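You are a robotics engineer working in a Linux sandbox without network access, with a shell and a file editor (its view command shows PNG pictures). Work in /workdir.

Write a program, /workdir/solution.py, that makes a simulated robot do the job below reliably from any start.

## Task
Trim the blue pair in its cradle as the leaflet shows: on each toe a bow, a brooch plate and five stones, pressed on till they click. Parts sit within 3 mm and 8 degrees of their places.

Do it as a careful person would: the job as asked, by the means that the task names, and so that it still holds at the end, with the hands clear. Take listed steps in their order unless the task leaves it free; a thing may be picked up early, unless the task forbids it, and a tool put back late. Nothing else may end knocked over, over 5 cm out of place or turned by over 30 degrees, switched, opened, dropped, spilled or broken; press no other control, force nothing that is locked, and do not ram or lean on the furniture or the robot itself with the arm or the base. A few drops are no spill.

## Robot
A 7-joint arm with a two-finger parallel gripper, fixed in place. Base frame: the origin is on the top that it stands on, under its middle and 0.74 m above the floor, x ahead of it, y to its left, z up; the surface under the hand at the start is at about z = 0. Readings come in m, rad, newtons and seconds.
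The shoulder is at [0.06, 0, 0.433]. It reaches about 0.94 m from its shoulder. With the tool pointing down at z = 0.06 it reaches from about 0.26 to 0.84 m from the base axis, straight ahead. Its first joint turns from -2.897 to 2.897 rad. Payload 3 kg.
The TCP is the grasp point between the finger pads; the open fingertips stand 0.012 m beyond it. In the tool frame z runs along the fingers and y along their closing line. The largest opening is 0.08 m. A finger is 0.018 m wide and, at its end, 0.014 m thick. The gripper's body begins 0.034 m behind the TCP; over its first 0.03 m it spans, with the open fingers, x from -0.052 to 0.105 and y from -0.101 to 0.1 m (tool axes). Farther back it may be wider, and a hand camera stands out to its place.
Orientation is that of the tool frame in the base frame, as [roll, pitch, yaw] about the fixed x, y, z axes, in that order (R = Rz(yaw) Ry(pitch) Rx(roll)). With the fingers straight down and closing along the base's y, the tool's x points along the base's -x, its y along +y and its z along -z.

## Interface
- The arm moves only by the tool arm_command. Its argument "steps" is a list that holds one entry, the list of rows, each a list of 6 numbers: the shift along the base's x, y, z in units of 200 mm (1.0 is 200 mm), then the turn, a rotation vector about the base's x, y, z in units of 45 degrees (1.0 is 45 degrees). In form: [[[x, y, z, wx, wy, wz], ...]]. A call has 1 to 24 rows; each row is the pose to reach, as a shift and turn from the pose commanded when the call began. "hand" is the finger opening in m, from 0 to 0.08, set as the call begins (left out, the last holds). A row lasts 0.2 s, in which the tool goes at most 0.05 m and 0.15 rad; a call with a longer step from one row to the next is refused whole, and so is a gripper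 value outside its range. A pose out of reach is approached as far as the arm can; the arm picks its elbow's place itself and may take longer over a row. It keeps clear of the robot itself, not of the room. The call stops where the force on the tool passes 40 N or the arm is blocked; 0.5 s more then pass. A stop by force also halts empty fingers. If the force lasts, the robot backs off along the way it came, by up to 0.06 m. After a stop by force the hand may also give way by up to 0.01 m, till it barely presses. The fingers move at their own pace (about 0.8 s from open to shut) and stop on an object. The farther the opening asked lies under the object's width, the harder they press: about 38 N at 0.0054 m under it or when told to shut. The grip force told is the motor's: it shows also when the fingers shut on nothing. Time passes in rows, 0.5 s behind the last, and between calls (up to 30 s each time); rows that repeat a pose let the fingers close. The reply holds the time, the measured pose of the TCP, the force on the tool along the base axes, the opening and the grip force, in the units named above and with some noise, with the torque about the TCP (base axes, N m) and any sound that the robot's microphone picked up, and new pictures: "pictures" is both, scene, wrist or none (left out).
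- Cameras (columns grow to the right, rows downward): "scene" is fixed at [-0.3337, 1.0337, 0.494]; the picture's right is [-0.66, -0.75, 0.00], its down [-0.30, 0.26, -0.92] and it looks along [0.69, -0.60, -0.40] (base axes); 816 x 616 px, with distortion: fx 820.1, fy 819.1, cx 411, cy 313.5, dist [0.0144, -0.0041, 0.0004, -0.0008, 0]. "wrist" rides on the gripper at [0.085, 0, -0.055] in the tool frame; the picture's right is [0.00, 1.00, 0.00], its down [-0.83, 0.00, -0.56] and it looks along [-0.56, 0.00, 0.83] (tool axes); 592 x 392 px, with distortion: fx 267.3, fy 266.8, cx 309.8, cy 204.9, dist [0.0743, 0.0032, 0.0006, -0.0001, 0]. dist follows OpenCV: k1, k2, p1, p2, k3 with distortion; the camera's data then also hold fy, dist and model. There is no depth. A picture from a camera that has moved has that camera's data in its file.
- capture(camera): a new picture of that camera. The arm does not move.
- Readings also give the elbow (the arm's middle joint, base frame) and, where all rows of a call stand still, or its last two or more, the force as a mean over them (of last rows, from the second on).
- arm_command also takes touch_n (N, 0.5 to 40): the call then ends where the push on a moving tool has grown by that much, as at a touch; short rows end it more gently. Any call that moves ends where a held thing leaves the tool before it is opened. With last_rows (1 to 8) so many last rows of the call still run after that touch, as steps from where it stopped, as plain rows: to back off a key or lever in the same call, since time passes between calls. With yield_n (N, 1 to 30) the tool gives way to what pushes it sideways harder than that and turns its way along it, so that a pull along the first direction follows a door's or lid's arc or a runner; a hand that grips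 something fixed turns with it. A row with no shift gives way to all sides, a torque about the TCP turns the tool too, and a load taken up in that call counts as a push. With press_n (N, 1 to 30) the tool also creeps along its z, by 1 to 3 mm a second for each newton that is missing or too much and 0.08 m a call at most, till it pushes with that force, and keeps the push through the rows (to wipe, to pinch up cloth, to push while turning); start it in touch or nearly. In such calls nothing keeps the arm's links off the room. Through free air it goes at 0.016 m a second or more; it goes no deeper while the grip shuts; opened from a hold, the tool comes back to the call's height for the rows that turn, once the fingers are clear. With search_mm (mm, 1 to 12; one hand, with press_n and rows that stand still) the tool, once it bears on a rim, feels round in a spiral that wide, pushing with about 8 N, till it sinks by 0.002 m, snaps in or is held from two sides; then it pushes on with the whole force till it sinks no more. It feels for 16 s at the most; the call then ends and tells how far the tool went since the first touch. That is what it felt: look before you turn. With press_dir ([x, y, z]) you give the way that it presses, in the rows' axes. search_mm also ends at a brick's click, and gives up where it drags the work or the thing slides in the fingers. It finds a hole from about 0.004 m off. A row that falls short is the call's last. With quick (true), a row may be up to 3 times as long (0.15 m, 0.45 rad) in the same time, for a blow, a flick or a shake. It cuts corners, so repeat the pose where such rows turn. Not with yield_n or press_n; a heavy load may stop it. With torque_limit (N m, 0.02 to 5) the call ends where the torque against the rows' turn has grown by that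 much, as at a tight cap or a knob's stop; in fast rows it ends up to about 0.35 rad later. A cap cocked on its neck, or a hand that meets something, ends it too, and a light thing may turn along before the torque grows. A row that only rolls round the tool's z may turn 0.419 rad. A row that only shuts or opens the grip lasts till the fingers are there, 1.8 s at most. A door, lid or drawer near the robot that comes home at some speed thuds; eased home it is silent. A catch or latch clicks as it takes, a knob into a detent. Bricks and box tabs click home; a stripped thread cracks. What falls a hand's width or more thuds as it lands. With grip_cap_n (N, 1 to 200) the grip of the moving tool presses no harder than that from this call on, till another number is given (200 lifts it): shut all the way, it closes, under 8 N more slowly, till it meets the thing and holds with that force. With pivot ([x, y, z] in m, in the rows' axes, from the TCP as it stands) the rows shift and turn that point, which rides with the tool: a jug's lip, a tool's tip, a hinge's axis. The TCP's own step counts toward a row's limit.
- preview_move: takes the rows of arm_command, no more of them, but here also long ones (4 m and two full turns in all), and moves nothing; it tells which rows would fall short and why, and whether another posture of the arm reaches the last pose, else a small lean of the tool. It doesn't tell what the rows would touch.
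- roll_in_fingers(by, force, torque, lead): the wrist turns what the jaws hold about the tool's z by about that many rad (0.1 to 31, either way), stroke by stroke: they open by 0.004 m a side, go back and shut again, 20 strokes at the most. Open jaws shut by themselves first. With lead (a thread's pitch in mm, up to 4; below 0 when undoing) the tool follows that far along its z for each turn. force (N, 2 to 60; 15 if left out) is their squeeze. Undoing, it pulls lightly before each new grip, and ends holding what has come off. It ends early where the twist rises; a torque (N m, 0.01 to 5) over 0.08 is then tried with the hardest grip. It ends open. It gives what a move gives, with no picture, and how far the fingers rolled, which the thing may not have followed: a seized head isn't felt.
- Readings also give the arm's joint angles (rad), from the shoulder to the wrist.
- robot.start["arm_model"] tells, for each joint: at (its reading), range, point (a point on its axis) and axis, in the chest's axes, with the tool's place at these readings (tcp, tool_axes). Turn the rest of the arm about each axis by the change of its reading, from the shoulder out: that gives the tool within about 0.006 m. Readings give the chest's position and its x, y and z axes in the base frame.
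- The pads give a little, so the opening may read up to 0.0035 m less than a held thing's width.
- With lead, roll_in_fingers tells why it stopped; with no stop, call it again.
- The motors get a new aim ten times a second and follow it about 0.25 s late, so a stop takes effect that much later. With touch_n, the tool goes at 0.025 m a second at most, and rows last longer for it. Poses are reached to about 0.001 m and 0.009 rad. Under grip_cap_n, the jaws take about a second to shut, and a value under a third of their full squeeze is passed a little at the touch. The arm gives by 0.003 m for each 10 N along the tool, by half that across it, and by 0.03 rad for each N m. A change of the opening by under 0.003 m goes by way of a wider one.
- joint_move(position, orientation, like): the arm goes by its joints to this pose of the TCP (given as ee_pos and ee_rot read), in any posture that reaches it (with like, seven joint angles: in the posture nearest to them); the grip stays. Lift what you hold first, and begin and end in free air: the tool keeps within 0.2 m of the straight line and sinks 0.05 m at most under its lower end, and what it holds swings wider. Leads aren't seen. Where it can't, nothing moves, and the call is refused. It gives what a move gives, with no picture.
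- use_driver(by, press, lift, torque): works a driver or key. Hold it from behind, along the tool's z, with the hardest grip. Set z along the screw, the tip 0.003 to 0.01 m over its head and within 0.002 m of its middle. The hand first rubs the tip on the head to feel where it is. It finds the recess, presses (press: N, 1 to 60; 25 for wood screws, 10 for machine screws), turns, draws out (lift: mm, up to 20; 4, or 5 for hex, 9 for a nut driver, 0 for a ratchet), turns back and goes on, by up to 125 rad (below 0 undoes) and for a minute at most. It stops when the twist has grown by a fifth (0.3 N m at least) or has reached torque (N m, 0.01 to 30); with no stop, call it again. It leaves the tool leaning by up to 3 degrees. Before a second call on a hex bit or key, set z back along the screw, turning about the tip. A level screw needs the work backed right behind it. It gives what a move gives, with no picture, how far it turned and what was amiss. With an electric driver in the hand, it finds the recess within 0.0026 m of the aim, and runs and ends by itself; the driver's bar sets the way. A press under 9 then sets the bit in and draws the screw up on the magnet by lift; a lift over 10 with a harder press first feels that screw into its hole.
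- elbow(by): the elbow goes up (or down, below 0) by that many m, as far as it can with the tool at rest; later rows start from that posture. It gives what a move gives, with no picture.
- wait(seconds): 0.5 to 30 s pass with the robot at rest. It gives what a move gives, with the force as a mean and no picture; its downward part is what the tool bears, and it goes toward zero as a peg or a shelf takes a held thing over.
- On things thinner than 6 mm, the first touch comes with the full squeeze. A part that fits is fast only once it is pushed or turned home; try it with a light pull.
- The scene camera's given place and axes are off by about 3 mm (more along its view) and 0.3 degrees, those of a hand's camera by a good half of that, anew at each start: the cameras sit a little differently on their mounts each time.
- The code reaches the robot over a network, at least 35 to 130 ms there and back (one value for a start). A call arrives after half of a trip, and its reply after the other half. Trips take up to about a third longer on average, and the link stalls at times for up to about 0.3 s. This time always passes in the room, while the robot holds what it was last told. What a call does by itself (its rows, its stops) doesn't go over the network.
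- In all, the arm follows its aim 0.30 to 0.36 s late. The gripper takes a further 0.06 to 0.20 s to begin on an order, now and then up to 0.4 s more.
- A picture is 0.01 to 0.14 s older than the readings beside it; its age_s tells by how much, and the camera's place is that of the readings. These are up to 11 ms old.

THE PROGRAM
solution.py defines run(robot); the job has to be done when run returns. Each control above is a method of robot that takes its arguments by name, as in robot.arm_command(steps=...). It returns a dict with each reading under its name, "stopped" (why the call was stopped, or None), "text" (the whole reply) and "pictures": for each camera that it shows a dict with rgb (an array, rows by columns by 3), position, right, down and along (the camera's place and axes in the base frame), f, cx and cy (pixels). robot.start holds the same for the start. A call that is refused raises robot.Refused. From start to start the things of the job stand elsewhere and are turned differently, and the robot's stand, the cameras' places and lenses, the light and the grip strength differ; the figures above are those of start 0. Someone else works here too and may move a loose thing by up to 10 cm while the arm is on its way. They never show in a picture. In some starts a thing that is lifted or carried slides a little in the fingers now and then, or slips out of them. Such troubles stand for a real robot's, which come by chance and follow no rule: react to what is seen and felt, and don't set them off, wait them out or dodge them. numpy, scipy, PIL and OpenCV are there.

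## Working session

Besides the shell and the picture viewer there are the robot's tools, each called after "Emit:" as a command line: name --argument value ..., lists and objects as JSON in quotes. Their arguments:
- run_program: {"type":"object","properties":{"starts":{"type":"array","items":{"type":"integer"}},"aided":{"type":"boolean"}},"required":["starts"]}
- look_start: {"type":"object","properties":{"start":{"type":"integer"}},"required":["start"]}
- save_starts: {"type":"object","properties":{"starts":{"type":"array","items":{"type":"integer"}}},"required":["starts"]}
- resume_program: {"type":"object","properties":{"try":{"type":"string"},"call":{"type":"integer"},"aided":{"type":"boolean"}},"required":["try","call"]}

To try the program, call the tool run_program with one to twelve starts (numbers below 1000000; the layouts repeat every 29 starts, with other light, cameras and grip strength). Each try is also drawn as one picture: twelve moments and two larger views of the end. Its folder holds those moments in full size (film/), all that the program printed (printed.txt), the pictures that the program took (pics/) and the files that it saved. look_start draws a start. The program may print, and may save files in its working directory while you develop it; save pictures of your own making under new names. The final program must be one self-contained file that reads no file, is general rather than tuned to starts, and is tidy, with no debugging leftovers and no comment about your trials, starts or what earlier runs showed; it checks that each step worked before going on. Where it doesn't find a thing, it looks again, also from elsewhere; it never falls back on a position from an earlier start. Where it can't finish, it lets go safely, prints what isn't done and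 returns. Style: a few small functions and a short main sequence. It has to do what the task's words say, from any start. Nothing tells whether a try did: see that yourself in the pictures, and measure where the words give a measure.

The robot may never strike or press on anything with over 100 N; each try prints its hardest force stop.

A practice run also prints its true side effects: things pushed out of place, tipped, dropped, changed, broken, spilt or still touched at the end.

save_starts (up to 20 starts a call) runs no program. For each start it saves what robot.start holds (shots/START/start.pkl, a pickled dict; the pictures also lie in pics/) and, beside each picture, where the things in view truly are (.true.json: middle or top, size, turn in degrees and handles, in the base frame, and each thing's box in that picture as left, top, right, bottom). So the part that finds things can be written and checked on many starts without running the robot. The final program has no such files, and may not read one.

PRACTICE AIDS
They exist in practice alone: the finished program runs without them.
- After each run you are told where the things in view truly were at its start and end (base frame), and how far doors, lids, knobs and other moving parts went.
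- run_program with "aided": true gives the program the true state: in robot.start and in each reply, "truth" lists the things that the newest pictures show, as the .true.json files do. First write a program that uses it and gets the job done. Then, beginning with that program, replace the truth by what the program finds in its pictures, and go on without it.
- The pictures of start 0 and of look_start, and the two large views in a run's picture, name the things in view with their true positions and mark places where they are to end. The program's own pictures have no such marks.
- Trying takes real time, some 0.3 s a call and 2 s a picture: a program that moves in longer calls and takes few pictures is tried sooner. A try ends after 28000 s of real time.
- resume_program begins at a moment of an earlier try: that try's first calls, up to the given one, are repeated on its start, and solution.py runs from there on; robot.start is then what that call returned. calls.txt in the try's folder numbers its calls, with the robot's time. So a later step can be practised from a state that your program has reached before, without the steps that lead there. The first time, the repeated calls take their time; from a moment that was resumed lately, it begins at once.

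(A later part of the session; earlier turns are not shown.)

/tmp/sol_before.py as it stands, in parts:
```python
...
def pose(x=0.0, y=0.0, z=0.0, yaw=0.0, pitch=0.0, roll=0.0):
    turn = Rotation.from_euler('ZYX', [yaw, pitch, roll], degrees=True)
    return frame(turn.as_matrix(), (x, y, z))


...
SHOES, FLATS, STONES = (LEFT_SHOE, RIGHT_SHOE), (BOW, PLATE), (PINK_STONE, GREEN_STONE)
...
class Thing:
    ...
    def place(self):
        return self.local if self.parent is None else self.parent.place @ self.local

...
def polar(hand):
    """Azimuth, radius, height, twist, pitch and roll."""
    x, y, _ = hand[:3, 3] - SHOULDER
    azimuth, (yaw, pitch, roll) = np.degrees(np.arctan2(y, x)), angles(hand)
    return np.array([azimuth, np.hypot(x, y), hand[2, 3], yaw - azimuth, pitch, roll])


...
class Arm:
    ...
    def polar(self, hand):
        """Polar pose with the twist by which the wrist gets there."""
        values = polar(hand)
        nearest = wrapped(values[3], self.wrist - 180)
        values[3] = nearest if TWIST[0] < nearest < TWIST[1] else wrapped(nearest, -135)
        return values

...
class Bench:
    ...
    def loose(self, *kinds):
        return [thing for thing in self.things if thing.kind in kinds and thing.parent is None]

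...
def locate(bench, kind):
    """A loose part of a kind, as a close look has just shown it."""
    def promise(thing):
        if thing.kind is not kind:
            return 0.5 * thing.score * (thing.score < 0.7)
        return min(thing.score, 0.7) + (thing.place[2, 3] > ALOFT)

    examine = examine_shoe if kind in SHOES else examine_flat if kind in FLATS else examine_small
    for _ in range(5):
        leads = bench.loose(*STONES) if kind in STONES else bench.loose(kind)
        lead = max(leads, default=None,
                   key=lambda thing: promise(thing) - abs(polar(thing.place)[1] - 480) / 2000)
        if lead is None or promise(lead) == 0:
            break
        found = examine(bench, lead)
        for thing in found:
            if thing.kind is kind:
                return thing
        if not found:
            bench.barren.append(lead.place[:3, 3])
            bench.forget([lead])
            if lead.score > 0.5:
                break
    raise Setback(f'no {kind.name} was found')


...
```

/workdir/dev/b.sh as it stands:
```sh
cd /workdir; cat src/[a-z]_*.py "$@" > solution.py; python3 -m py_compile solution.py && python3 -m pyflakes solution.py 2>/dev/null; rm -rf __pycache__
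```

View /workdir/runs/039_start431/film.png

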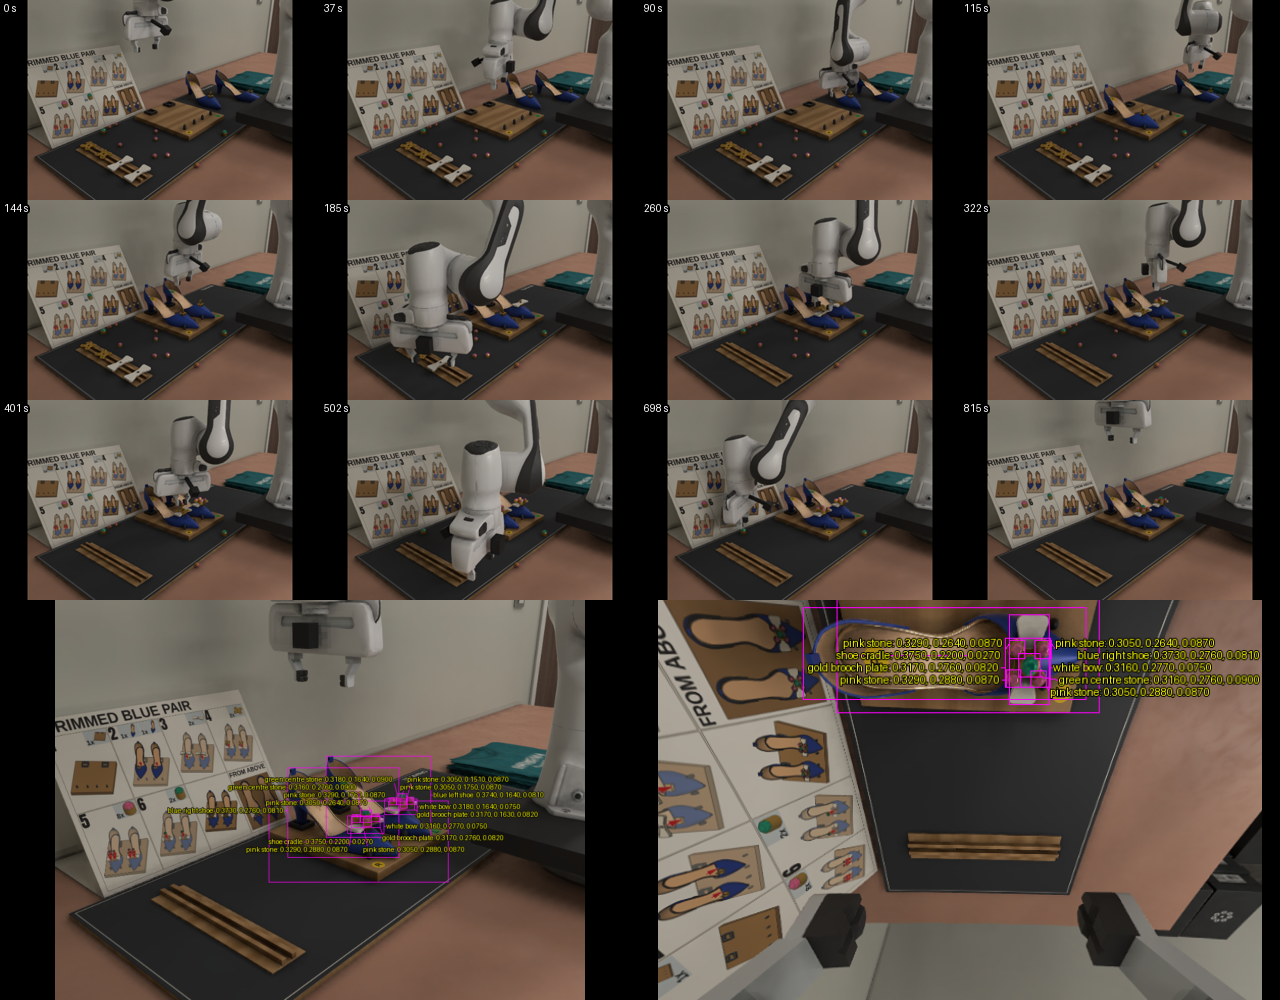

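```bash
cd /workdir && grep -n "polar(\|angles(" solution.py; sed -n 1300,1560p solution.py
```

```text
51:def angles(place):
563:def polar(hand):
566:    azimuth, (yaw, pitch, roll) = np.degrees(np.arctan2(y, x)), angles(hand)
570:def from_polar(azimuth, radius, z, twist, pitch, roll):
584:    return from_polar(*polar(raised(hand, height)))
638:    def polar(self, hand):
640:        values = polar(hand)
647:        _, radius, _, twist, _, _ = self.polar(hand)
739:        azimuth, _, _, twist, _, _ = np.radians(self.polar(hand))
853:        start, end = self.arm.polar(self.arm.aim), self.arm.polar(goal)
859:                front, left, right = (polar(cradle.place @ pose(-165, y))[:2]
875:        start, end = arm.polar(arm.aim), arm.polar(goal)
878:            hand = from_polar(*values)
904:        return [from_polar(*values) for values in rows]
909:        rest = from_polar(polar(arm.aim)[0], 450, 330, 45, 0, 0)
912:            outward = pose(*arm.aim[:3, 3], polar(arm.aim)[0])
947:            _, radius, _, twist, _, _ = self.arm.polar(hand)
1018:    azimuth = polar(pose(*point))[0]
1045:    if np.abs(place - cradle.place).max() > 6 or abs(angles(inv(place) @ cradle.place)[0]) > 2:
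1096:    return (polar(arm.start)[0] + polar(pose(*aim))[0]) / 2
1272:                   key=lambda thing: promise(thing) - abs(polar(thing.place)[1] - 480) / 2000)
1385:    if slid > 0.7 + part.kind.radius / 80 or abs(angles(inv(part.local) @ local)[2]) > 1.5:
1426:    part.local = pose(miss[0, 3], 0, miss[2, 3], pitch=angles(miss)[1]) @ inv(grip)
1464:            cost = abs(polar(there)[1] - 470) / 40 + dislike_of_way * apart(there, arm.place)

def makeshift(grip):
    """A part that is held by its heel, by a wing or aslant can only be moved aside."""
    return grip[0, 3] > 115 or abs(grip[1, 3]) > 25 or abs(grip[2, 1]) > 0.1


def seat_options(bench, part, grip, site, width, least=-1.0):
    """The ways to bring a part to its site with the hand at a given pose on the part."""
    hands = [site @ turn @ grip for turn in part.kind.turns if not makeshift(grip)]
    options = [(0, hand, min(width + 5, 80)) for hand in hands if tilt(hand) < 35]
    return bench.ranked(options, least, ample=4, ignored=[part])


def uprighting_lean(held):
    """The hand's lean in which what it holds stands most upright."""
    return min(range(-22, 46), key=lambda lean: tilt(pose(pitch=lean) @ held))


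def approaches(kind, tips):
    """(cost, pose) of the fingertips at a hold; a leaning bow or plate can also be taken plumb."""
    plumb = pose(*raised(tips, -tilt(tips) / 6)[:3, 3], heading(tips))
    return [(0, tips)] + [(20, plumb)] * bool(kind in FLATS and tilt(tips) > 8)


def pick_options(bench, part, site=None):
    """Grips on a part; those that cannot seat it at the site without a new grip cost more."""
    kind, place, options = part.kind, part.place, []
    holds, turns = list(kind.holds), kind.turns
    upright = bool(kind not in STONES or tilt(place) < 20)
    if kind in STONES:
        holds = holds * upright + [(1, pose(x, 0, 1.8), *holds[0][2:]) for x in (0, 3, -3)]
    if not upright:
        lowest = max(apply(place, skin(kind.solid, 3))[:, 2].min(), bench.floor(part.middle))
        place = pose(*part.middle[:2], lowest, np.degrees(np.arctan2(place[1, 2], place[0, 2])))
        turns = [pose(), pose(yaw=180)] if tilt(part.place) < 135 else turns
    for (cost, tips, width, steepest), lean in product(holds, LEANS):
        if abs(lean) > steepest:
            continue
        grip, onward = grip_at(lean), 0
        if upright and site is not None:
            onward = next(seat_options(bench, part, tips @ grip, site, width, 0.3), [20])[0]
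        ways = [way for turn in turns for way in approaches(kind, place @ turn @ tips)]
        for extra, there in ways:
            hand = there @ grip
            if not upright:
                held = inv(hand) @ part.place
                onward = tilt(pose(pitch=uprighting_lean(held)) @ held) / 2
            failures = sum(np.abs((hand - other)[:3] * (15, 15, 15, 1)).max() < 2.5
                           for other in bench.failed)
            total = cost + extra + tilt(hand) / 5 + onward + 4 * failures
            options += [(total + haste, hand, min(width + slack, 80))
                        for slack, haste in ((15, 0), (7, 2))]
    return options


def let_go(bench):
    """Open the fingers, and leave what they held where it is."""
    arm = bench.arm
    arm.open_up()
    arm.load.hand_to(None)
    arm.load = None


def see_load(arm):
    """How the held part sits in the hand's frame by the latest picture."""
    part = arm.load
    seeming = part.place @ arm.load_bias
    grip = inv(seeming) @ arm.place
    pivot = pose(*grip[:3, 3], heading(grip))
    roll = 3 if part.kind in SHOES else 0.5
    slack = (0.6, 1, 3) if part.kind in STONES else (3, 1, 3, 1, 4, roll)
    near, far = (fit(moved(part.kind.shape, inv(pivot)), seeming @ pivot, [arm.view(blanked=False)],
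                     slack, reach) for reach in (1.5, 5))
    place, quality = far if far[1] > near[1] + 0.1 else near
    if quality < 0.3:
        raise Setback(f'the {part.kind.name} is not between the fingers as it should be')
    return inv(arm.place) @ place @ inv(pivot) @ inv(arm.load_bias)


def check_load(arm):
    """Follow the held part if it has slid since it was gripped; tells whether it has."""
    part = arm.load
    local = see_load(arm)
    points = part.kind.shape[:, :3]
    slid = norm(apply(local, points) - apply(part.local, points), axis=1).mean()
    if slid > 0.7 + part.kind.radius / 80 or abs(angles(inv(part.local) @ local)[2]) > 1.5:
        part.local = local
    return part.local is local


def close_on(arm, kind, hand):
    """Go down round a part and shut the fingers on it."""
    opening = arm.width
    if not arm.feel_to(hand, 4, stride=2 if arm.contorted else 4):
        arm.ease()
        if arm.place[2, 3] > hand[2, 3] + 2:
            raise Setback(f'the fingers met something above the {kind.name}')
        hand = raised(hand, max(0, arm.place[2, 3] + 1 - hand[2, 3]))
    arm.home_in(hand, weights=(0, 0, 1.3), tries=6)
    arm.grip(0, picture=True)
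    if not 4 < opening - arm.width < 20:
        arm.grip(min(opening, 80))
        raise Setback(f'the fingers did not close on the {kind.name}')


def take_hold(bench, part, site=None):
    """Grip a part where it is; gives the pose that the hand aimed at."""
    arm, kind = bench.arm, part.kind
    ranked = bench.ranked(pick_options(bench, part, site), least=0.3, ample=5, ignored=[part])
    hand, opening = bench.choose(ranked, f'grip the {kind.name}')
    hindrance = min(bench.relief()(apply(hand, bench.moving_points(opening)))[1], 60)
    margin = 12 + 0.25 * kind.radius + 8 * (kind is GREEN_STONE or bool(part.parent))
    hover = (above if kind in SHOES else raised)(hand, max(margin, hindrance))
    bench.failed.append(hand)
    bench.go(hover, opening, picture=kind in SHOES)
    if kind in SHOES and fit(kind.shape, part.place, [arm.view()], (2, 2, 1, 1), 4)[1] < 0.3:
        raise Setback(f'the {kind.name} is not where it was')
    arm.home_in(hover)
    close_on(arm, kind, hand)
    bench.failed.pop()
    return hand


def pick(bench, part, site=None):
    arm, hand = bench.arm, take_hold(bench, part, site)
    grip, miss = inv(part.place) @ hand, inv(arm.place) @ hand
    part.local = pose(miss[0, 3], 0, miss[2, 3], pitch=angles(miss)[1]) @ inv(grip)
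    part.parent, arm.load, arm.load_bias = arm, part, pose()
    if tilt(part.place) < 20 and not makeshift(grip):
        arm.load_bias = inv(part.local) @ see_load(arm)
    arm.travel(straight(arm.aim, above(arm.aim, 25), 10))


def due_place(bench, part):
    """Where a bow or plate belongs: square on a shoe that stands in the middle of its play."""
    cradle, place = bench.loose(CRADLE)[0].place, part.place @ pose(yaw=-askew(bench, part))
    post = min((cradle @ slot for slot in SHOE_SLOTS), key=lambda post: apart(post, place))
    return frame(place[:3, :3], (*post[:2, 3], place[2, 3]))


def set_true(bench, part, lift):
    """Lift a bow or plate a little on its post and take it to its due place, with the shoe."""
    arm, due = bench.arm, due_place(bench, part)
    take_hold(bench, part)
    hand = raised(due, lift) @ inv(part.place) @ arm.aim
    arm.follow(straight(arm.aim, hand) + [hand] * 2)
    arm.home_in(hand, tries=1)
    arm.open_up()
    note_on_post(part, due)
    arm.rise(40)


def free_spots(bench):
    """The ways to stand the held part on the mat as upright as can be, with room for a new grip."""
    arm, part, mat = bench.arm, bench.arm.load, bench.loose(MAT)[0].place
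    points, middle = bench.moving_points(), apply(inv(arm.place), part.middle)
    border, dislike_of_way = (5, 0.03) if part.kind in SHOES else (25, 0.005)
    lean, options = uprighting_lean(part.local), []
    for yaw in range(0, 360, 30):
        hand = pose(yaw=yaw, pitch=lean)
        hand[:3, 3] = *-apply(hand, middle)[:2], MAT_TOP + 3 - apply(hand, points)[:, 2].min()
        reach = np.abs(apply(hand, np.vstack(arm.load_parts()))[:, :2]).max(0) + border
        for spot in plan_grid(mat, (190, 486) - reach, 28).reshape(-1, 3):
            there = pose(*spot, heading(mat)) @ hand
            cost = abs(polar(there)[1] - 470) / 40 + dislike_of_way * apart(there, arm.place)
            options.append((cost, there, arm.width + 10))
    for option in bench.ranked(options, 1.5, 30, loaded=True):
        new_grip = option[1] @ part.local @ part.kind.holds[0][1] @ grip_at(0)
        if part.kind not in SHOES or any(bench.ranked([(0, new_grip, 65)], 8, 10)):
            yield option


def set_down(bench):
    arm, part = bench.arm, bench.arm.load
    hand, _ = bench.choose(free_spots(bench), f'set the {part.kind.name} down')
    bench.go(raised(hand, 12))
    arm.feel_to(raised(hand, -8), 2)
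    let_go(bench)
    arm.rise(40)
    yaw = heading(part.place) if tilt(part.place) < 45 else 0
    part.local = pose(*part.place[:2, 3], MAT_TOP, yaw)


def lodge(arm, kind, hand):
    """Lower a shoe between its pegs and into its socket, feeling about if it bears beside them."""
    for nudge in NUDGES:
        if any(nudge):
            arm.rise(hand[2, 3] + kind.travel + 3 - arm.aim[2, 3])
            arm.travel([raised(hand @ pose(*nudge), kind.travel + 3)])
        arm.feel_to(raised(hand @ pose(*nudge), -5), 2)
        if arm.place[2, 3] < hand[2, 3] + 3:
            return
    raise Setback(f'the {kind.name} did not go into the cradle')


def press_on(arm, kind, hand):
    """Go down onto post or pin and push. If the part bears beside it, try anew, then feel round."""
    def proud():
        return arm.place[2, 3] - hand[2, 3]

    def home():
        return arm.clicks > clicks if kind in STONES else proud() < 1.5

    def perched():
        return proud() > kind.travel - 2.5 and not home()

    clicks = arm.clicks
    arm.feel_to(raised(hand, -6), 2.5)
    for _ in range(3):
        if perched():
            arm.travel([raised(hand, proud() + 3)])
            arm.feel_to(raised(hand, -6), 2.5)
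    if not home():
        arm.press(5)
    if perched():
        arm.press(10, search_mm=3)
    if not home():
        arm.press(kind.push)
    if not home():
        arm.ease()
        raise Setback(f'the {kind.name} did not go home')
    if norm(arm.force) > 9:
        arm.ease(keep=4)


def push_home(bench, stone):
    """Press on a stone that sits on its pin or post, with the tips of the shut fingers."""
    arm, kind = bench.arm, stone.kind
    options = [(abs(x), stone.place @ turn @ pose(x, 0, kind.height + TIP + 1), 2)
               for turn, x in product(kind.turns, (0, 6, -6))]
    ranked = bench.ranked(options, least=0.3, ample=5, ignored=[stone])
    hand, opening = bench.choose(ranked, f'press on the {kind.name}')
    bench.go(raised(hand, 12), opening)
    arm.feel_to(raised(hand, -5), 2.5)
    arm.press(kind.push)
    arm.rise(40)


def seat(bench, site):
    """Bring the held part to its site, press it home and let go."""
    arm, kind = bench.arm, bench.arm.load.kind
    for _ in range(3):
        ranked = seat_options(bench, arm.load, inv(arm.load.local), site, arm.width)
        hand, _ = bench.choose(ranked, f'seat the {kind.name}')
        hover = raised(hand, kind.travel + 6)
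        bench.go(hover, picture=True)
        if not check_load(arm):
            break
    arm.home_in(hover)
    (lodge if kind in SHOES else press_on)(arm, kind, hand)
    let_go(bench)


# ---------------------------------------------------------------- the job

ATTEMPTS = 9
CREEP = 1.8                 # how far a toe may be left from the middle of its play


@dataclass(eq=False)
class Step:
```

```bash
cd /workdir && sed -n 1560,1762p solution.py
```

```text
class Step:
    name: str
    kind: Kind
    host: object = None     # the step whose part this one's goes on
    slot: np.ndarray = None
    part: Thing = None

    @property
    def site(self):
        return self.host.part.place @ self.slot


def leaflet_steps(cradle):
    """Shoes, bows, brooch plates, pink stones, centre stones."""
    shoes = [Step(kind.name, kind, cradle, slot) for kind, slot in zip(SHOES, SHOE_SLOTS)]
    bows = [Step(f'bow on the {shoe.name}', BOW, shoe, pose(z=45)) for shoe in shoes]
    plates = [Step(f'brooch plate on the {bow.host.name}', PLATE, bow, pose(z=6)) for bow in bows]
    stones = [Step(f'{kind.name} on the {plate.host.host.name}', kind, plate, pose(x, y, 3))
              for kind, places in ((PINK_STONE, PINS), (GREEN_STONE, [(0, 0)]))
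              for plate in plates for x, y in places]
    return shoes + bows + plates + stones


def next_step(bench, steps):
    """The first open step. Of two shoes, the one nearer to the cradle, unless it lacks room."""
    def rank(step):
        for shoe in bench.loose(step.kind):
            options = pick_options(bench, shoe, step.site)
            cost = next(bench.ranked(options, 0.3, 5, ignored=[shoe]), [np.inf])[0]
            return cost > 20, norm(shoe.middle - step.host.part.middle)
        return True, np.inf

    pending = [step for step in steps if step.part is None]
    return min((step for step in pending if step.kind in SHOES), key=rank, default=pending[0])


def hemmed_in(bench, stone, shoes):
    """Whether shoes in the cradle would leave the hand a much worse way to a stone, or none."""
    def best_cost():
        return next(bench.ranked(options, 0.3, 8, ignored=bench.loose(*STONES)), [np.inf])[0]

    options = pick_options(bench, stone)
    cost = best_cost()
    with bench.expecting(shoes):
        return best_cost() > cost + 6


def move_aside(bench, lead, expected):
    """Put a stone where it is in the way of nothing, nor of some things that are expected."""
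    for stone in examine_small(bench, lead)[:1]:
        pick(bench, stone)
        with bench.expecting(expected):
            set_down(bench)


def make_room(bench, shoes, attempt):
    """Before the shoes go in, move the stones that these would hem in."""
    with bench.expecting(shoes):
        if bench.arm.load:
            set_down(bench)
    if attempt:
        survey(bench)
    for lead in bench.loose(*STONES):
        near = lead in bench.things and apart(lead.place, shoes[0].parent.place) < 270
        if near and lead.score > 0.25 and hemmed_in(bench, lead, shoes):
            move_aside(bench, lead, shoes)


def pick_out(bench, part, site):
    """Pick a part, or else move the nearest of the stones that crowd it."""
    try:
        pick(bench, part, site)
    except NoRoom:
        crowd = [stone for stone in bench.obstacles([part]) if stone in bench.loose(*STONES)
                 and apart(stone.place, part.place) < 70]
        if not crowd:
            raise
        move_aside(bench, min(crowd, key=lambda stone: apart(stone.place, part.place)), [])


def fetch(bench, kind, site):
    """Take a part of a kind in a grip that can seat it."""
    arm = bench.arm
    for _ in range(4):
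        if arm.load is None:
            part = locate(bench, kind)
            bench.barren += [part.middle] * (kind in STONES)
            pick_out(bench, part, site)
        if arm.load:
            if any(seat_options(bench, arm.load, inv(arm.load.local), site, arm.width)):
                return arm.load
            set_down(bench)
    raise Setback(f'the {kind.name} could not be gripped so that it can be seated')


def misplacement(kind, site, place):
    """Distance and turn of a pose from a site, in shares of what is put up with."""
    turned = min(norm(turn_between(site @ turn, place)) for turn in kind.turns)
    most = (3.2, 2.3) if kind in SHOES else (2.8, 30 if kind in STONES else 7)
    return max(norm(site[:3, 3] - place[:3, 3]) / most[0], turned / most[1])


def verify_shoe(bench, shoe, step):
    """The pose of a shoe that was let go of, if it stands in its place."""
    bench.arm.rise(90)
    views = shoe_views(bench, shoe.place)
    place, quality = fit_shoe(views, shoe.kind, shoe.place)
    check_host(bench, step.host.part, views)
    if quality > 0.4 and misplacement(shoe.kind, step.site, place) < 1:
        return fit(shoe.kind.shape, step.site, views, (3, 3, 0, 2), 4)[0]
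    return None


def verify_trimming(bench, part, step):
    """The pose of a trimming that was let go of, if one of two looks shows it in its place."""
    kind = part.kind
    turn = min(kind.turns, key=lambda turn: norm(turn_between(step.site @ turn, part.place)))
    bench.arm.rise(50, picture=True)
    for again in (False, True):
        view = bench.look(part.middle, CLOSE, 15) if again else bench.arm.view()
        if again:
            with suppress(Setback):
                check_host(bench, step.host.part, [view])
        site = step.site @ turn
        place, quality = fit(kind.shape, site, [view], (2, 2, 0, 5), 4)
        if quality > 0.4 and misplacement(kind, site, place) < 1:
            return site if kind in STONES else place
    return None


def do_step(bench, steps, attempt):
    arm = bench.arm
    if arm.load and (attempt % 2 == 0 or arm.load.kind in SHOES):
        set_down(bench)
    if attempt and not arm.load:
        survey(bench, closely=attempt % 3 == 2)
    step = next_step(bench, steps)
    inspect(bench, step.host.part)
    part = fetch(bench, step.kind, step.site)
    seat(bench, step.site)
    place = (verify_shoe if step.kind in SHOES else verify_trimming)(bench, part, step)
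    if place is None:
        raise Setback(f'the {step.kind.name} does not sit in its place')
    part.parent = step.host.part
    part.seen_at(place)
    step.part = part


def straighten(bench, parts, lift, limit, attempt):
    """Put right the bows, plates and shoes that have turned or crept as the stones went on."""
    for _ in range(3):
        true = True
        for part in parts:
            inspect(bench, part)
            creep = apart(part.place, due_place(bench, part)) if part.kind is PLATE else 0
            if abs(askew(bench, part)) > limit + attempt / 4 or creep > CREEP + attempt / 8:
                set_true(bench, part, lift)
                true = False
        if true:
            return
    raise Setback('a bow, plate or shoe stays out of true')


def firm_up(bench, stones, attempt):
    """If a stone was heard to pop loose, press on each, the latest first, until it clicks again."""
    for stone in stones[::-1]:
        if bench.arm.clicks < len(stones):
            push_home(bench, stone)
    if bench.arm.clicks < len(stones) and attempt == 0:
        raise Setback('a stone that came loose has not clicked again')


def recover(bench):
    """Get clear of whatever the hand has met, and note a part that it has lost."""
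    arm = bench.arm
    arm.ease()
    if arm.lost_load:
        part, arm.load = arm.load, None
        part.hand_to(None)
        part.local[2, 3] = bench.floor(part.middle, trimmings=True)
    arm.follow(straight(arm.aim, raised(arm.aim, 25), 8))
    if arm.contorted or not arm.load:
        bench.withdraw()


def retire(bench, attempt):
    if bench.arm.load:
        set_down(bench)
    bench.withdraw()


def persist(bench, action, *arguments):
    """Try something until it works; tells whether it has."""
    troubles = Setback, bench.arm.robot.Refused
    for attempt in range(ATTEMPTS):
        try:
            action(bench, *arguments, attempt)
            return True
        except troubles as trouble:
            print(f'Setback: {trouble}')
        with suppress(*troubles):
            recover(bench)
    return False
```

```bash
cd /workdir && cp -r src src_039 && python3 - <<'E'
import glob
old='''    examine = examine_shoe if kind in SHOES else examine_flat if kind in FLATS else examine_small
    for _ in range(5):
        leads = bench.loose(*STONES) if kind in STONES else bench.loose(kind)
        lead = max(leads, default=None,
                   key=lambda thing: promise(thing) - abs(polar(thing.place)[1] - 480) / 2000)
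'''
new='''    def appeal(thing):
        return promise(thing) - abs(polar(pose(*thing.place[:3, 3]))[1] - 480) / 2000

    examine = examine_shoe if kind in SHOES else examine_flat if kind in FLATS else examine_small
    for _ in range(5):
        leads = bench.loose(*STONES) if kind in STONES else bench.loose(kind)
        lead = max(leads, key=appeal, default=None)
'''
for f in glob.glob('src/*.py'):
    s=open(f).read()
    if old in s: open(f,'w').write(s.replace(old,new)); print('edited',f)
E
sh dev/b.sh && python3 dev/lint.py && diff /tmp/sol_before.py solution.py; python3 -W error -c "
import solution as s
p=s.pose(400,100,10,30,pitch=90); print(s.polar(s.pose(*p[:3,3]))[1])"
```

```text
edited src/f_find.py
long scan 34
long pick_options 28
retire unused {'attempt'}
unused def __init__
unused def __post_init__
unused def __init__
unused def __init__
long route 33
undefined set()
blank runs 0 trailing 0 "se 'Both shoes are trimmed.')\n"
1267a1268,1270
>     def appeal(thing):
>         return promise(thing) - abs(polar(pose(*thing.place[:3, 3]))[1] - 480) / 2000
> 
1271,1272c1274
<         lead = max(leads, default=None,
<                    key=lambda thing: promise(thing) - abs(polar(thing.place)[1] - 480) / 2000)
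---
>         lead = max(leads, key=appeal, default=None)
354.400902933387
```

Emit:
run_program --starts '[436,437,438,439,440,441,442,443,444,445]'

```text
start 436: the program ran to its end; ended at 700 s after 386 calls; force stops 0; side effects: none; picture: runs/040_start436/film.png
truly, at the start (base frame, m): shoe cradle middle [0.341, 0.278, 0.027], turned 87.0 degrees; blue left shoe middle [0.362, -0.172, 0.063], turned -76.0 degrees; blue right shoe middle [0.524, 0.03, 0.06], turned -97.0 degrees; white bow middle [0.23, 0.58, 0.024], turned -90.0 degrees; gold brooch plate middle [0.373, 0.58, 0.025], turned -90.0 degrees; white bow middle [0.298, 0.58, 0.024], turned -90.0 degrees; gold brooch plate middle [0.447, 0.58, 0.025], turned -90.0 degrees; pink stone middle [0.472, 0.446, 0.015], turned -56.0 degrees; pink stone middle [0.438, 0.675, 0.015], turned 102.0 degrees; pink stone middle [0.267, 0.425, 0.015], turned -57.0 degrees; pink stone middle [0.193, 0.421, 0.015], turned -161.0 degrees; green centre stone middle [0.135, 0.415, 0.009], turned -86.0 degrees; pink stone middle [0.288, 0.661, 0.015], turned 36.0 degrees; pink stone middle [0.176, 0.31, 0.015], turned -101.0 degrees; pink stone middle [0.508, 0.429, 0.015], turned -76.0 degrees; pink stone middle [0.345, 0.654, 0.015], turned 118.0 degrees
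truly, at the end (base frame, m): shoe cradle middle [0.341, 0.278, 0.027], turned 87.0 degrees; blue left shoe middle [0.347, 0.333, 0.081], turned -92.0 degrees; blue right shoe middle [0.341, 0.222, 0.081], turned -93.0 degrees; white bow middle [0.403, 0.331, 0.075], turned -92.0 degrees; gold brooch plate middle [0.403, 0.332, 0.082], turned 176.0 degrees; white bow middle [0.398, 0.218, 0.075], turned -92.0 degrees; gold brooch plate middle [0.398, 0.218, 0.082], turned 177.0 degrees; pink stone middle [0.414, 0.319, 0.087], turned -120.0 degrees; pink stone middle [0.385, 0.207, 0.087], turned 173.0 degrees; pink stone middle [0.416, 0.343, 0.087], turned -88.0 degrees; pink stone middle [0.39, 0.32, 0.087], turned -120.0 degrees; green centre stone middle [0.398, 0.218, 0.09], turned -18.0 degrees; pink stone middle [0.41, 0.23, 0.087], turned 65.0 degrees; pink stone middle [0.392, 0.344, 0.087], turned -74.0 degrees; pink stone middle [0.409, 0.206, 0.087], turned -139.0 degrees; pink stone middle [0.386, 0.231, 0.087], turned 32.0 degrees
Setback: the arm was stopped: stopped in row 12: the held thing left the tool; the commanded pose is now the measured one
Both shoes are trimmed.

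start 437: the program ran to its end; ended at 837 s after 416 calls; force stops 0; side effects: none; picture: runs/040_start437/film.png
truly, at the start (base frame, m): shoe cradle middle [0.513, -0.035, 0.027], turned 49.0 degrees; blue left shoe middle [0.25, -0.271, 0.063], turned 45.0 degrees; blue right shoe middle [0.331, -0.19, 0.063], turned 45.0 degrees; white bow middle [0.644, 0.318, 0.024], turned -135.0 degrees; gold brooch plate middle [0.745, 0.217, 0.025], turned -135.0 degrees; white bow middle [0.692, 0.27, 0.024], turned -135.0 degrees; gold brooch plate middle [0.797, 0.165, 0.025], turned -135.0 degrees; pink stone middle [0.73, 0.151, 0.015], turned -100.0 degrees; pink stone middle [0.566, 0.342, 0.015], turned -68.0 degrees; pink stone middle [0.716, 0.339, 0.015], turned 103.0 degrees; pink stone middle [0.652, 0.181, 0.015], turned 171.0 degrees; green centre stone middle [0.775, 0.086, 0.018], turned 108.0 degrees; pink stone middle [0.8, 0.242, 0.015], turned 4.0 degrees; pink stone middle [0.483, 0.283, 0.006], turned 63.0 degrees; pink stone middle [0.528, 0.196, 0.015], turned 169.0 degrees; pink stone middle [0.375, 0.095, 0.015], turned -86.0 degrees
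truly, at the end (base frame, m): shoe cradle middle [0.513, -0.036, 0.027], turned 49.0 degrees; blue left shoe middle [0.551, 0.005, 0.081], turned -131.0 degrees; blue right shoe middle [0.478, -0.08, 0.081], turned -131.0 degrees; white bow middle [0.593, -0.032, 0.075], turned -132.0 degrees; gold brooch plate middle [0.594, -0.033, 0.082], turned -42.0 degrees; white bow middle [0.52, -0.117, 0.075], turned -130.0 degrees; gold brooch plate middle [0.52, -0.117, 0.082], turned 140.0 degrees; pink stone middle [0.518, -0.1, 0.087], turned 177.0 degrees; pink stone middle [0.595, -0.05, 0.087], turned -169.0 degrees; pink stone middle [0.503, -0.119, 0.087], turned 121.0 degrees; pink stone middle [0.611, -0.032, 0.087], turned -156.0 degrees; green centre stone middle [0.52, -0.117, 0.09], turned 98.0 degrees; pink stone middle [0.522, -0.134, 0.087], turned -97.0 degrees; pink stone middle [0.537, -0.116, 0.087], turned -18.0 degrees; pink stone middle [0.577, -0.034, 0.087], turned 156.0 degrees; pink stone middle [0.593, -0.016, 0.087], turned 37.0 degrees
Setback: the arm was stopped: stopped in row 16: the held thing left the tool; the commanded pose is now the measured one
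Setback: the arm was stopped: stopped in row 9: the held thing left the tool; the commanded pose is now the measured one
Setback: the arm was stopped: stopped in row 14: the held thing left the tool; the commanded pose is now the measured one
Both shoes are trimmed.

start 438: the program ran to its end; ended at 744 s after 458 calls; force stops 1, the hardest at 40 N; side effects: none; picture: runs/040_start438/film.png
truly, at the start (base frame, m): shoe cradle middle [0.395, -0.001, 0.027], turned -171.0 degrees; blue left shoe middle [0.424, -0.347, 0.063], turned -79.0 degrees; blue right shoe middle [0.368, -0.2, 0.063], turned 90.0 degrees; white bow middle [0.23, 0.38, 0.024], turned -90.0 degrees; gold brooch plate middle [0.373, 0.38, 0.025], turned -90.0 degrees; white bow middle [0.298, 0.38, 0.024], turned -90.0 degrees; gold brooch plate middle [0.447, 0.38, 0.025], turned -90.0 degrees; pink stone middle [0.318, 0.477, 0.015], turned 79.0 degrees; pink stone middle [0.311, 0.25, 0.015], turned -147.0 degrees; pink stone middle [0.407, 0.246, 0.015], turned -77.0 degrees; pink stone middle [0.405, 0.197, 0.015], turned 73.0 degrees; green centre stone middle [0.173, 0.322, 0.018], turned 80.0 degrees; pink stone middle [0.518, 0.291, 0.015], turned 48.0 degrees; pink stone middle [0.229, 0.323, 0.015], turned -17.0 degrees; pink stone middle [0.225, 0.217, 0.015], turned -16.0 degrees; pink stone middle [0.451, 0.445, 0.015], turned 162.0 degrees
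truly, at the end (base frame, m): shoe cradle middle [0.395, -0.001, 0.027], turned -171.0 degrees; blue left shoe middle [0.34, -0.008, 0.081], turned 9.0 degrees; blue right shoe middle [0.45, 0.01, 0.081], turned 9.0 degrees; white bow middle [0.442, 0.066, 0.075], turned -171.0 degrees; gold brooch plate middle [0.33, 0.048, 0.082], turned -81.0 degrees; white bow middle [0.33, 0.048, 0.075], turned -170.0 degrees; gold brooch plate middle [0.442, 0.066, 0.082], turned -81.0 degrees; pink stone middle [0.32, 0.035, 0.087], turned 27.0 degrees; pink stone middle [0.432, 0.052, 0.087], turned 69.0 degrees; pink stone middle [0.34, 0.062, 0.087], turned -100.0 degrees; pink stone middle [0.344, 0.038, 0.087], turned 69.0 degrees; green centre stone middle [0.442, 0.066, 0.09], turned 44.0 degrees; pink stone middle [0.316, 0.058, 0.087], turned 175.0 degrees; pink stone middle [0.452, 0.079, 0.087], turned 168.0 degrees; pink stone middle [0.456, 0.056, 0.087], turned -37.0 degrees; pink stone middle [0.428, 0.076, 0.087], turned 111.0 degrees
Setback: the arm was stopped: stopped in row 9: the held thing left the tool; the commanded pose is now the measured one
Both shoes are trimmed.

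start 439: the program ran to its end; ended at 608 s after 317 calls; force stops 0; side effects: none; picture: runs/040_start439/film.png
truly, at the start (base frame, m): shoe cradle middle [0.202, -0.372, 0.027], turned -82.0 degrees; blue left shoe middle [-0.115, -0.368, 0.063], turned 0.0 degrees; blue right shoe middle [0.0, -0.368, 0.063], turned 0.0 degrees; white bow middle [0.58, -0.23, 0.024], turned -180.0 degrees; gold brooch plate middle [0.58, -0.373, 0.025], turned 180.0 degrees; white bow middle [0.58, -0.298, 0.024], turned -180.0 degrees; gold brooch plate middle [0.58, -0.447, 0.025], turned 180.0 degrees; pink stone middle [0.642, -0.519, 0.015], turned 88.0 degrees; pink stone middle [0.507, -0.216, 0.015], turned 44.0 degrees; pink stone middle [0.664, -0.483, 0.015], turned -147.0 degrees; pink stone middle [0.398, -0.337, 0.015], turned 92.0 degrees; green centre stone middle [0.646, -0.264, 0.018], turned -25.0 degrees; pink stone middle [0.165, -0.206, 0.015], turned 84.0 degrees; pink stone middle [0.427, -0.335, 0.015], turned -31.0 degrees; pink stone middle [0.367, -0.464, 0.015], turned -62.0 degrees; pink stone middle [0.525, -0.174, 0.015], turned -151.0 degrees
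truly, at the end (base frame, m): shoe cradle middle [0.202, -0.372, 0.027], turned -82.0 degrees; blue left shoe middle [0.209, -0.428, 0.081], turned 98.0 degrees; blue right shoe middle [0.193, -0.317, 0.081], turned 97.0 degrees; white bow middle [0.153, -0.437, 0.075], turned 98.0 degrees; gold brooch plate middle [0.153, -0.436, 0.082], turned -170.0 degrees; white bow middle [0.137, -0.324, 0.075], turned 98.0 degrees; gold brooch plate middle [0.137, -0.324, 0.082], turned -171.0 degrees; pink stone middle [0.151, -0.334, 0.087], turned 127.0 degrees; pink stone middle [0.143, -0.45, 0.087], turned -54.0 degrees; pink stone middle [0.127, -0.338, 0.087], turned -153.0 degrees; pink stone middle [0.139, -0.426, 0.087], turned -169.0 degrees; green centre stone middle [0.137, -0.324, 0.09], turned -76.0 degrees; pink stone middle [0.124, -0.314, 0.087], turned 154.0 degrees; pink stone middle [0.163, -0.422, 0.087], turned -109.0 degrees; pink stone middle [0.147, -0.31, 0.087], turned -54.0 degrees; pink stone middle [0.167, -0.446, 0.087], turned -126.0 degrees
Both shoes are trimmed.

start 440: the program ran to its end; ended at 652 s after 376 calls; force stops 0; side effects: none; picture: runs/040_start440/film.png
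truly, at the start (base frame, m): shoe cradle middle [0.375, 0.27, 0.027], turned -90.0 degrees; blue left shoe middle [0.369, -0.065, 0.063], turned 90.0 degrees; blue right shoe middle [0.368, 0.05, 0.063], turned 90.0 degrees; white bow middle [0.23, 0.63, 0.024], turned -90.0 degrees; gold brooch plate middle [0.373, 0.63, 0.025], turned -90.0 degrees; white bow middle [0.298, 0.63, 0.024], turned -90.0 degrees; gold brooch plate middle [0.447, 0.63, 0.025], turned -90.0 degrees; pink stone middle [0.452, 0.448, 0.015], turned 97.0 degrees; pink stone middle [0.253, 0.447, 0.015], turned -151.0 degrees; pink stone middle [0.405, 0.439, 0.015], turned 178.0 degrees; pink stone middle [0.356, 0.716, 0.015], turned -53.0 degrees; green centre stone middle [0.175, 0.444, 0.018], turned -161.0 degrees; pink stone middle [0.5, 0.408, 0.015], turned 24.0 degrees; pink stone middle [0.444, 0.543, 0.015], turned -42.0 degrees; pink stone middle [0.304, 0.693, 0.015], turned -83.0 degrees; pink stone middle [0.172, 0.589, 0.015], turned 55.0 degrees
truly, at the end (base frame, m): shoe cradle middle [0.375, 0.27, 0.027], turned -90.0 degrees; blue left shoe middle [0.373, 0.214, 0.081], turned 91.0 degrees; blue right shoe middle [0.374, 0.326, 0.081], turned 90.0 degrees; white bow middle [0.317, 0.213, 0.075], turned -89.0 degrees; gold brooch plate middle [0.317, 0.213, 0.082], turned 0.0 degrees; white bow middle [0.317, 0.326, 0.075], turned -89.0 degrees; gold brooch plate middle [0.317, 0.327, 0.082], turned 0.0 degrees; pink stone middle [0.329, 0.225, 0.087], turned 98.0 degrees; pink stone middle [0.305, 0.225, 0.087], turned 121.0 degrees; pink stone middle [0.329, 0.339, 0.087], turned 24.0 degrees; green centre stone middle [0.317, 0.213, 0.09], turned 154.0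 degrees; pink stone middle [0.305, 0.201, 0.087], turned 67.0 degrees; pink stone middle [0.305, 0.315, 0.087], turned 3.0 degrees; pink stone middle [0.329, 0.315, 0.087], turned -174.0 degrees; pink stone middle [0.305, 0.339, 0.087], turned -5.0 degrees; green centre stone middle [0.317, 0.326, 0.09], turned 81.0 degrees
Setback: the fingers did not close on the pink stone
Both shoes are trimmed.

start 441: the program ran to its end; ended at 726 s after 367 calls; force stops 0; side effects: none; picture: runs/040_start441/film.png
truly, at the start (base frame, m): shoe cradle middle [0.421, -0.11, 0.027], turned -135.0 degrees; blue left shoe middle [0.179, -0.342, 0.063], turned 45.0 degrees; blue right shoe middle [0.26, -0.261, 0.063], turned 45.0 degrees; white bow middle [0.573, 0.247, 0.024], turned -135.0 degrees; gold brooch plate middle [0.674, 0.146, 0.025], turned -135.0 degrees; white bow middle [0.621, 0.199, 0.024], turned -135.0 degrees; gold brooch plate middle [0.726, 0.094, 0.025], turned -135.0 degrees; pink stone middle [0.476, 0.032, 0.015], turned 60.0 degrees; pink stone middle [0.332, 0.1, 0.015], turned 174.0 degrees; pink stone middle [0.455, 0.064, 0.015], turned -52.0 degrees; pink stone middle [0.529, 0.182, 0.015], turned 130.0 degrees; green centre stone middle [0.457, 0.168, 0.018], turned -134.0 degrees; pink stone middle [0.808, 0.11, 0.015], turned -53.0 degrees; pink stone middle [0.588, -0.066, 0.015], turned 123.0 degrees; pink stone middle [0.378, 0.104, 0.015], turned 165.0 degrees; pink stone middle [0.427, 0.148, 0.015], turned 85.0 degrees
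truly, at the end (base frame, m): shoe cradle middle [0.421, -0.11, 0.027], turned -135.0 degrees; blue left shoe middle [0.381, -0.148, 0.081], turned 45.0 degrees; blue right shoe middle [0.307, -0.27, 0.054], turned 15.0 degrees; white bow middle [0.573, 0.247, 0.024], turned -135.0 degrees; gold brooch plate middle [0.674, 0.146, 0.025], turned -135.0 degrees; white bow middle [0.621, 0.199, 0.024], turned -135.0 degrees; gold brooch plate middle [0.726, 0.094, 0.025], turned -135.0 degrees; pink stone middle [0.476, 0.032, 0.015], turned 60.0 degrees; pink stone middle [0.332, 0.1, 0.015], turned 174.0 degrees; pink stone middle [0.455, 0.064, 0.015], turned -52.0 degrees; pink stone middle [0.529, 0.182, 0.015], turned 130.0 degrees; green centre stone middle [0.457, 0.168, 0.018], turned -134.0 degrees; pink stone middle [0.808, 0.11, 0.015], turned -53.0 degrees; pink stone middle [0.588, -0.066, 0.015], turned 123.0 degrees; pink stone middle [0.378, 0.104, 0.015], turned 165.0 degrees; pink stone middle [0.427, 0.148, 0.015], turned 85.0 degrees
Setback: the arm was stopped: stopped in row 11: the held thing left the tool; the commanded pose is now the measured one
Setback: no right shoe was found
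Setback: no right shoe was found
Setback: no right shoe was found
Setback: no right shoe was found
Setback: no right shoe was found
Setback: no right shoe was found
Setback: no right shoe was found
Setback: no right shoe was found
Setback: no right shoe was found
Not done: right shoe, bow on the left shoe, bow on the right shoe, brooch plate on the left shoe, brooch plate on the right shoe, pink stone on the left shoe, pink stone on the left shoe, pink stone on the left shoe, pink stone on the left shoe, pink stone on the right shoe, pink stone on the right shoe, pink stone on the right shoe, pink stone on the right shoe, centre stone on the left shoe, centre stone on the right shoe

start 442: the program ran to its end; ended at 842 s after 489 calls; force stops 0; side effects: none; picture: runs/040_start442/film.png
truly, at the start (base frame, m): shoe cradle middle [0.375, 0.22, 0.027], turned -90.0 degrees; blue left shoe middle [0.368, -0.115, 0.063], turned 90.0 degrees; blue right shoe middle [0.368, 0.0, 0.063], turned 90.0 degrees; white bow middle [0.23, 0.58, 0.024], turned -90.0 degrees; gold brooch plate middle [0.373, 0.58, 0.025], turned -90.0 degrees; white bow middle [0.298, 0.58, 0.024], turned -90.0 degrees; gold brooch plate middle [0.447, 0.58, 0.025], turned -90.0 degrees; pink stone middle [0.244, 0.436, 0.015], turned 21.0 degrees; pink stone middle [0.186, 0.432, 0.015], turned -121.0 degrees; pink stone middle [0.468, 0.474, 0.015], turned 28.0 degrees; pink stone middle [0.43, 0.396, 0.015], turned 67.0 degrees; green centre stone middle [0.473, 0.408, 0.018], turned -95.0 degrees; pink stone middle [0.494, 0.366, 0.015], turned -116.0 degrees; pink stone middle [0.186, 0.27, 0.015], turned -10.0 degrees; pink stone middle [0.298, 0.366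, 0.015], turned -128.0 degrees; pink stone middle [0.22, 0.658, 0.015], turned 112.0 degrees
truly, at the end (base frame, m): shoe cradle middle [0.375, 0.22, 0.027], turned -90.0 degrees; blue left shoe middle [0.372, 0.164, 0.081], turned 90.0 degrees; blue right shoe middle [0.373, 0.276, 0.081], turned 89.0 degrees; white bow middle [0.315, 0.164, 0.075], turned -89.0 degrees; gold brooch plate middle [0.315, 0.163, 0.082], turned 0.0 degrees; white bow middle [0.316, 0.277, 0.075], turned -90.0 degrees; gold brooch plate middle [0.316, 0.277, 0.082], turned -2.0 degrees; pink stone middle [0.303, 0.151, 0.087], turned 80.0 degrees; pink stone middle [0.303, 0.265, 0.087], turned 59.0 degrees; pink stone middle [0.304, 0.289, 0.087], turned 141.0 degrees; green centre stone middle [0.316, 0.163, 0.09], turned -170.0 degrees; pink stone middle [0.303, 0.175, 0.087], turned -142.0 degrees; pink stone middle [0.327, 0.265, 0.087], turned -60.0 degrees; pink stone middle [0.327, 0.175, 0.087], turned 129.0 degrees; pink stone middle [0.328, 0.289, 0.087], turned 171.0 degrees; green centre stone middle [0.316, 0.277, 0.09], turned -154.0 degrees
Setback: the arm was stopped: stopped in row 8: the held thing left the tool; the commanded pose is now the measured one
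Setback: the left shoe does not sit in its place
Setback: no centre stone was found
Both shoes are trimmed.

start 443: the program ran to its end; ended at 756 s after 432 calls; force stops 0; side effects: none; picture: runs/040_start443/film.png
truly, at the start (base frame, m): shoe cradle middle [0.413, 0.186, 0.027], turned 179.0 degrees; blue left shoe middle [0.449, -0.15, 0.063], turned -88.0 degrees; blue right shoe middle [0.365, -0.037, 0.063], turned 95.0 degrees; white bow middle [0.23, 0.58, 0.024], turned -90.0 degrees; gold brooch plate middle [0.373, 0.58, 0.025], turned -90.0 degrees; white bow middle [0.298, 0.58, 0.024], turned -90.0 degrees; gold brooch plate middle [0.447, 0.58, 0.025], turned -90.0 degrees; pink stone middle [0.441, 0.419, 0.015], turned -51.0 degrees; pink stone middle [0.48, 0.441, 0.015], turned -17.0 degrees; pink stone middle [0.144, 0.456, 0.006], turned -44.0 degrees; pink stone middle [0.305, 0.639, 0.015], turned 7.0 degrees; green centre stone middle [0.206, 0.643, 0.018], turned -17.0 degrees; pink stone middle [0.199, 0.469, 0.015], turned 2.0 degrees; pink stone middle [0.311, 0.364, 0.015], turned 21.0 degrees; pink stone middle [0.228, 0.207, 0.015], turned 109.0 degrees; pink stone middle [0.23, 0.368, 0.015], turned -118.0 degrees
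truly, at the end (base frame, m): shoe cradle middle [0.413, 0.186, 0.027], turned 179.0 degrees; blue left shoe middle [0.357, 0.189, 0.081], turned -1.0 degrees; blue right shoe middle [0.469, 0.186, 0.081], turned -2.0 degrees; white bow middle [0.357, 0.245, 0.075], turned 179.0 degrees; gold brooch plate middle [0.357, 0.245, 0.082], turned -91.0 degrees; white bow middle [0.472, 0.243, 0.075], turned 178.0 degrees; gold brooch plate middle [0.471, 0.243, 0.082], turned -91.0 degrees; pink stone middle [0.484, 0.254, 0.087], turned -37.0 degrees; pink stone middle [0.46, 0.255, 0.087], turned -64.0 degrees; pink stone middle [0.345, 0.233, 0.087], turned 0.0 degrees; pink stone middle [0.459, 0.231, 0.087], turned -11.0 degrees; green centre stone middle [0.471, 0.243, 0.09], turned -82.0 degrees; pink stone middle [0.345, 0.257, 0.087], turned -58.0 degrees; pink stone middle [0.369, 0.233, 0.087], turned -55.0 degrees; pink stone middle [0.483, 0.23, 0.087], turned -108.0 degrees; pink stone middle [0.369, 0.257, 0.087], turned -70.0 degrees
Setback: the arm was stopped: stopped in row 8: the held thing left the tool; the commanded pose is now the measured one
Setback: the arm was stopped: stopped in row 15: the held thing left the tool; the commanded pose is now the measured one
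Both shoes are trimmed.

start 444: the program ran to its end; ended at 759 s after 415 calls; force stops 0; side effects: none; picture: runs/040_start444/film.png
truly, at the start (base frame, m): shoe cradle middle [0.375, 0.27, 0.027], turned -90.0 degrees; blue left shoe middle [0.332, -0.043, 0.063], turned 90.0 degrees; blue right shoe middle [0.368, 0.05, 0.063], turned 90.0 degrees; white bow middle [0.23, 0.63, 0.024], turned -90.0 degrees; gold brooch plate middle [0.373, 0.63, 0.025], turned -90.0 degrees; white bow middle [0.298, 0.63, 0.024], turned -90.0 degrees; gold brooch plate middle [0.447, 0.63, 0.025], turned -90.0 degrees; pink stone middle [0.308, 0.699, 0.015], turned 97.0 degrees; pink stone middle [0.278, 0.723, 0.015], turned -15.0 degrees; pink stone middle [0.225, 0.489, 0.015], turned 113.0 degrees; pink stone middle [0.358, 0.709, 0.015], turned -80.0 degrees; green centre stone middle [0.499, 0.439, 0.018], turned -166.0 degrees; pink stone middle [0.436, 0.495, 0.015], turned -70.0 degrees; pink stone middle [0.163, 0.678, 0.015], turned -5.0 degrees; pink stone middle [0.507, 0.5, 0.015], turned -33.0 degrees; pink stone middle [0.262, 0.443, 0.015], turned 55.0 degrees
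truly, at the end (base frame, m): shoe cradle middle [0.375, 0.27, 0.027], turned -90.0 degrees; blue left shoe middle [0.374, 0.214, 0.081], turned 90.0 degrees; blue right shoe middle [0.373, 0.327, 0.081], turned 90.0 degrees; white bow middle [0.318, 0.213, 0.075], turned -89.0 degrees; gold brooch plate middle [0.317, 0.213, 0.082], turned 0.0 degrees; white bow middle [0.316, 0.327, 0.075], turned -90.0 degrees; gold brooch plate middle [0.316, 0.327, 0.082], turned -90.0 degrees; pink stone middle [0.305, 0.339, 0.087], turned 52.0 degrees; pink stone middle [0.304, 0.315, 0.087], turned 30.0 degrees; pink stone middle [0.305, 0.201, 0.087], turned 70.0 degrees; pink stone middle [0.328, 0.315, 0.087], turned -111.0 degrees; green centre stone middle [0.316, 0.327, 0.09], turned -166.0 degrees; pink stone middle [0.329, 0.339, 0.087], turned -37.0 degrees; pink stone middle [0.329, 0.225, 0.087], turned -2.0 degrees; pink stone middle [0.305, 0.225, 0.087], turned 101.0 degrees; green centre stone middle [0.318, 0.213, 0.09], turned -116.0 degrees
Setback: the arm was stopped: stopped in row 7: the held thing left the tool; the commanded pose is now the measured one
Both shoes are trimmed.

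start 445: the program ran to its end; ended at 616 s after 375 calls; force stops 0; side effects: none; picture: runs/040_start445/film.png
truly, at the start (base frame, m): shoe cradle middle [0.375, 0.22, 0.027], turned -90.0 degrees; blue left shoe middle [0.429, -0.136, 0.063], turned 92.0 degrees; blue right shoe middle [0.368, 0.0, 0.063], turned 90.0 degrees; white bow middle [0.23, 0.58, 0.024], turned -90.0 degrees; gold brooch plate middle [0.373, 0.58, 0.025], turned -90.0 degrees; white bow middle [0.298, 0.58, 0.024], turned -90.0 degrees; gold brooch plate middle [0.447, 0.58, 0.025], turned -90.0 degrees; pink stone middle [0.263, 0.434, 0.015], turned 78.0 degrees; pink stone middle [0.214, 0.655, 0.015], turned -84.0 degrees; pink stone middle [0.458, 0.41, 0.015], turned -97.0 degrees; pink stone middle [0.468, 0.506, 0.015], turned -35.0 degrees; green centre stone middle [0.508, 0.552, 0.018], turned -109.0 degrees; pink stone middle [0.095, 0.551, 0.006], turned -32.0 degrees; pink stone middle [0.411, 0.51, 0.015], turned -29.0 degrees; pink stone middle [0.247, 0.376, 0.015], turned -101.0 degrees; pink stone middle [0.397, 0.674, 0.015], turned 140.0 degrees
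truly, at the end (base frame, m): shoe cradle middle [0.375, 0.22, 0.027], turned -90.0 degrees; blue left shoe middle [0.374, 0.164, 0.081], turned 90.0 degrees; blue right shoe middle [0.373, 0.276, 0.081], turned 89.0 degrees; white bow middle [0.317, 0.163, 0.075], turned -90.0 degrees; gold brooch plate middle [0.318, 0.163, 0.082], turned 1.0 degrees; white bow middle [0.317, 0.278, 0.075], turned -92.0 degrees; gold brooch plate middle [0.317, 0.278, 0.082], turned -1.0 degrees; pink stone middle [0.305, 0.174, 0.087], turned 1.0 degrees; pink stone middle [0.329, 0.265, 0.087], turned -135.0 degrees; pink stone middle [0.329, 0.175, 0.087], turned -80.0 degrees; pink stone middle [0.305, 0.266, 0.087], turned 36.0 degrees; green centre stone middle [0.317, 0.277, 0.09], turned -126.0 degrees; pink stone middle [0.306, 0.29, 0.087], turned -59.0 degrees; pink stone middle [0.306, 0.15, 0.087], turned -56.0 degrees; pink stone middle [0.33, 0.289, 0.087], turned -148.0 degrees; green centre stone middle [0.317, 0.163, 0.09], turned 124.0 degrees
Both shoes are trimmed.
```

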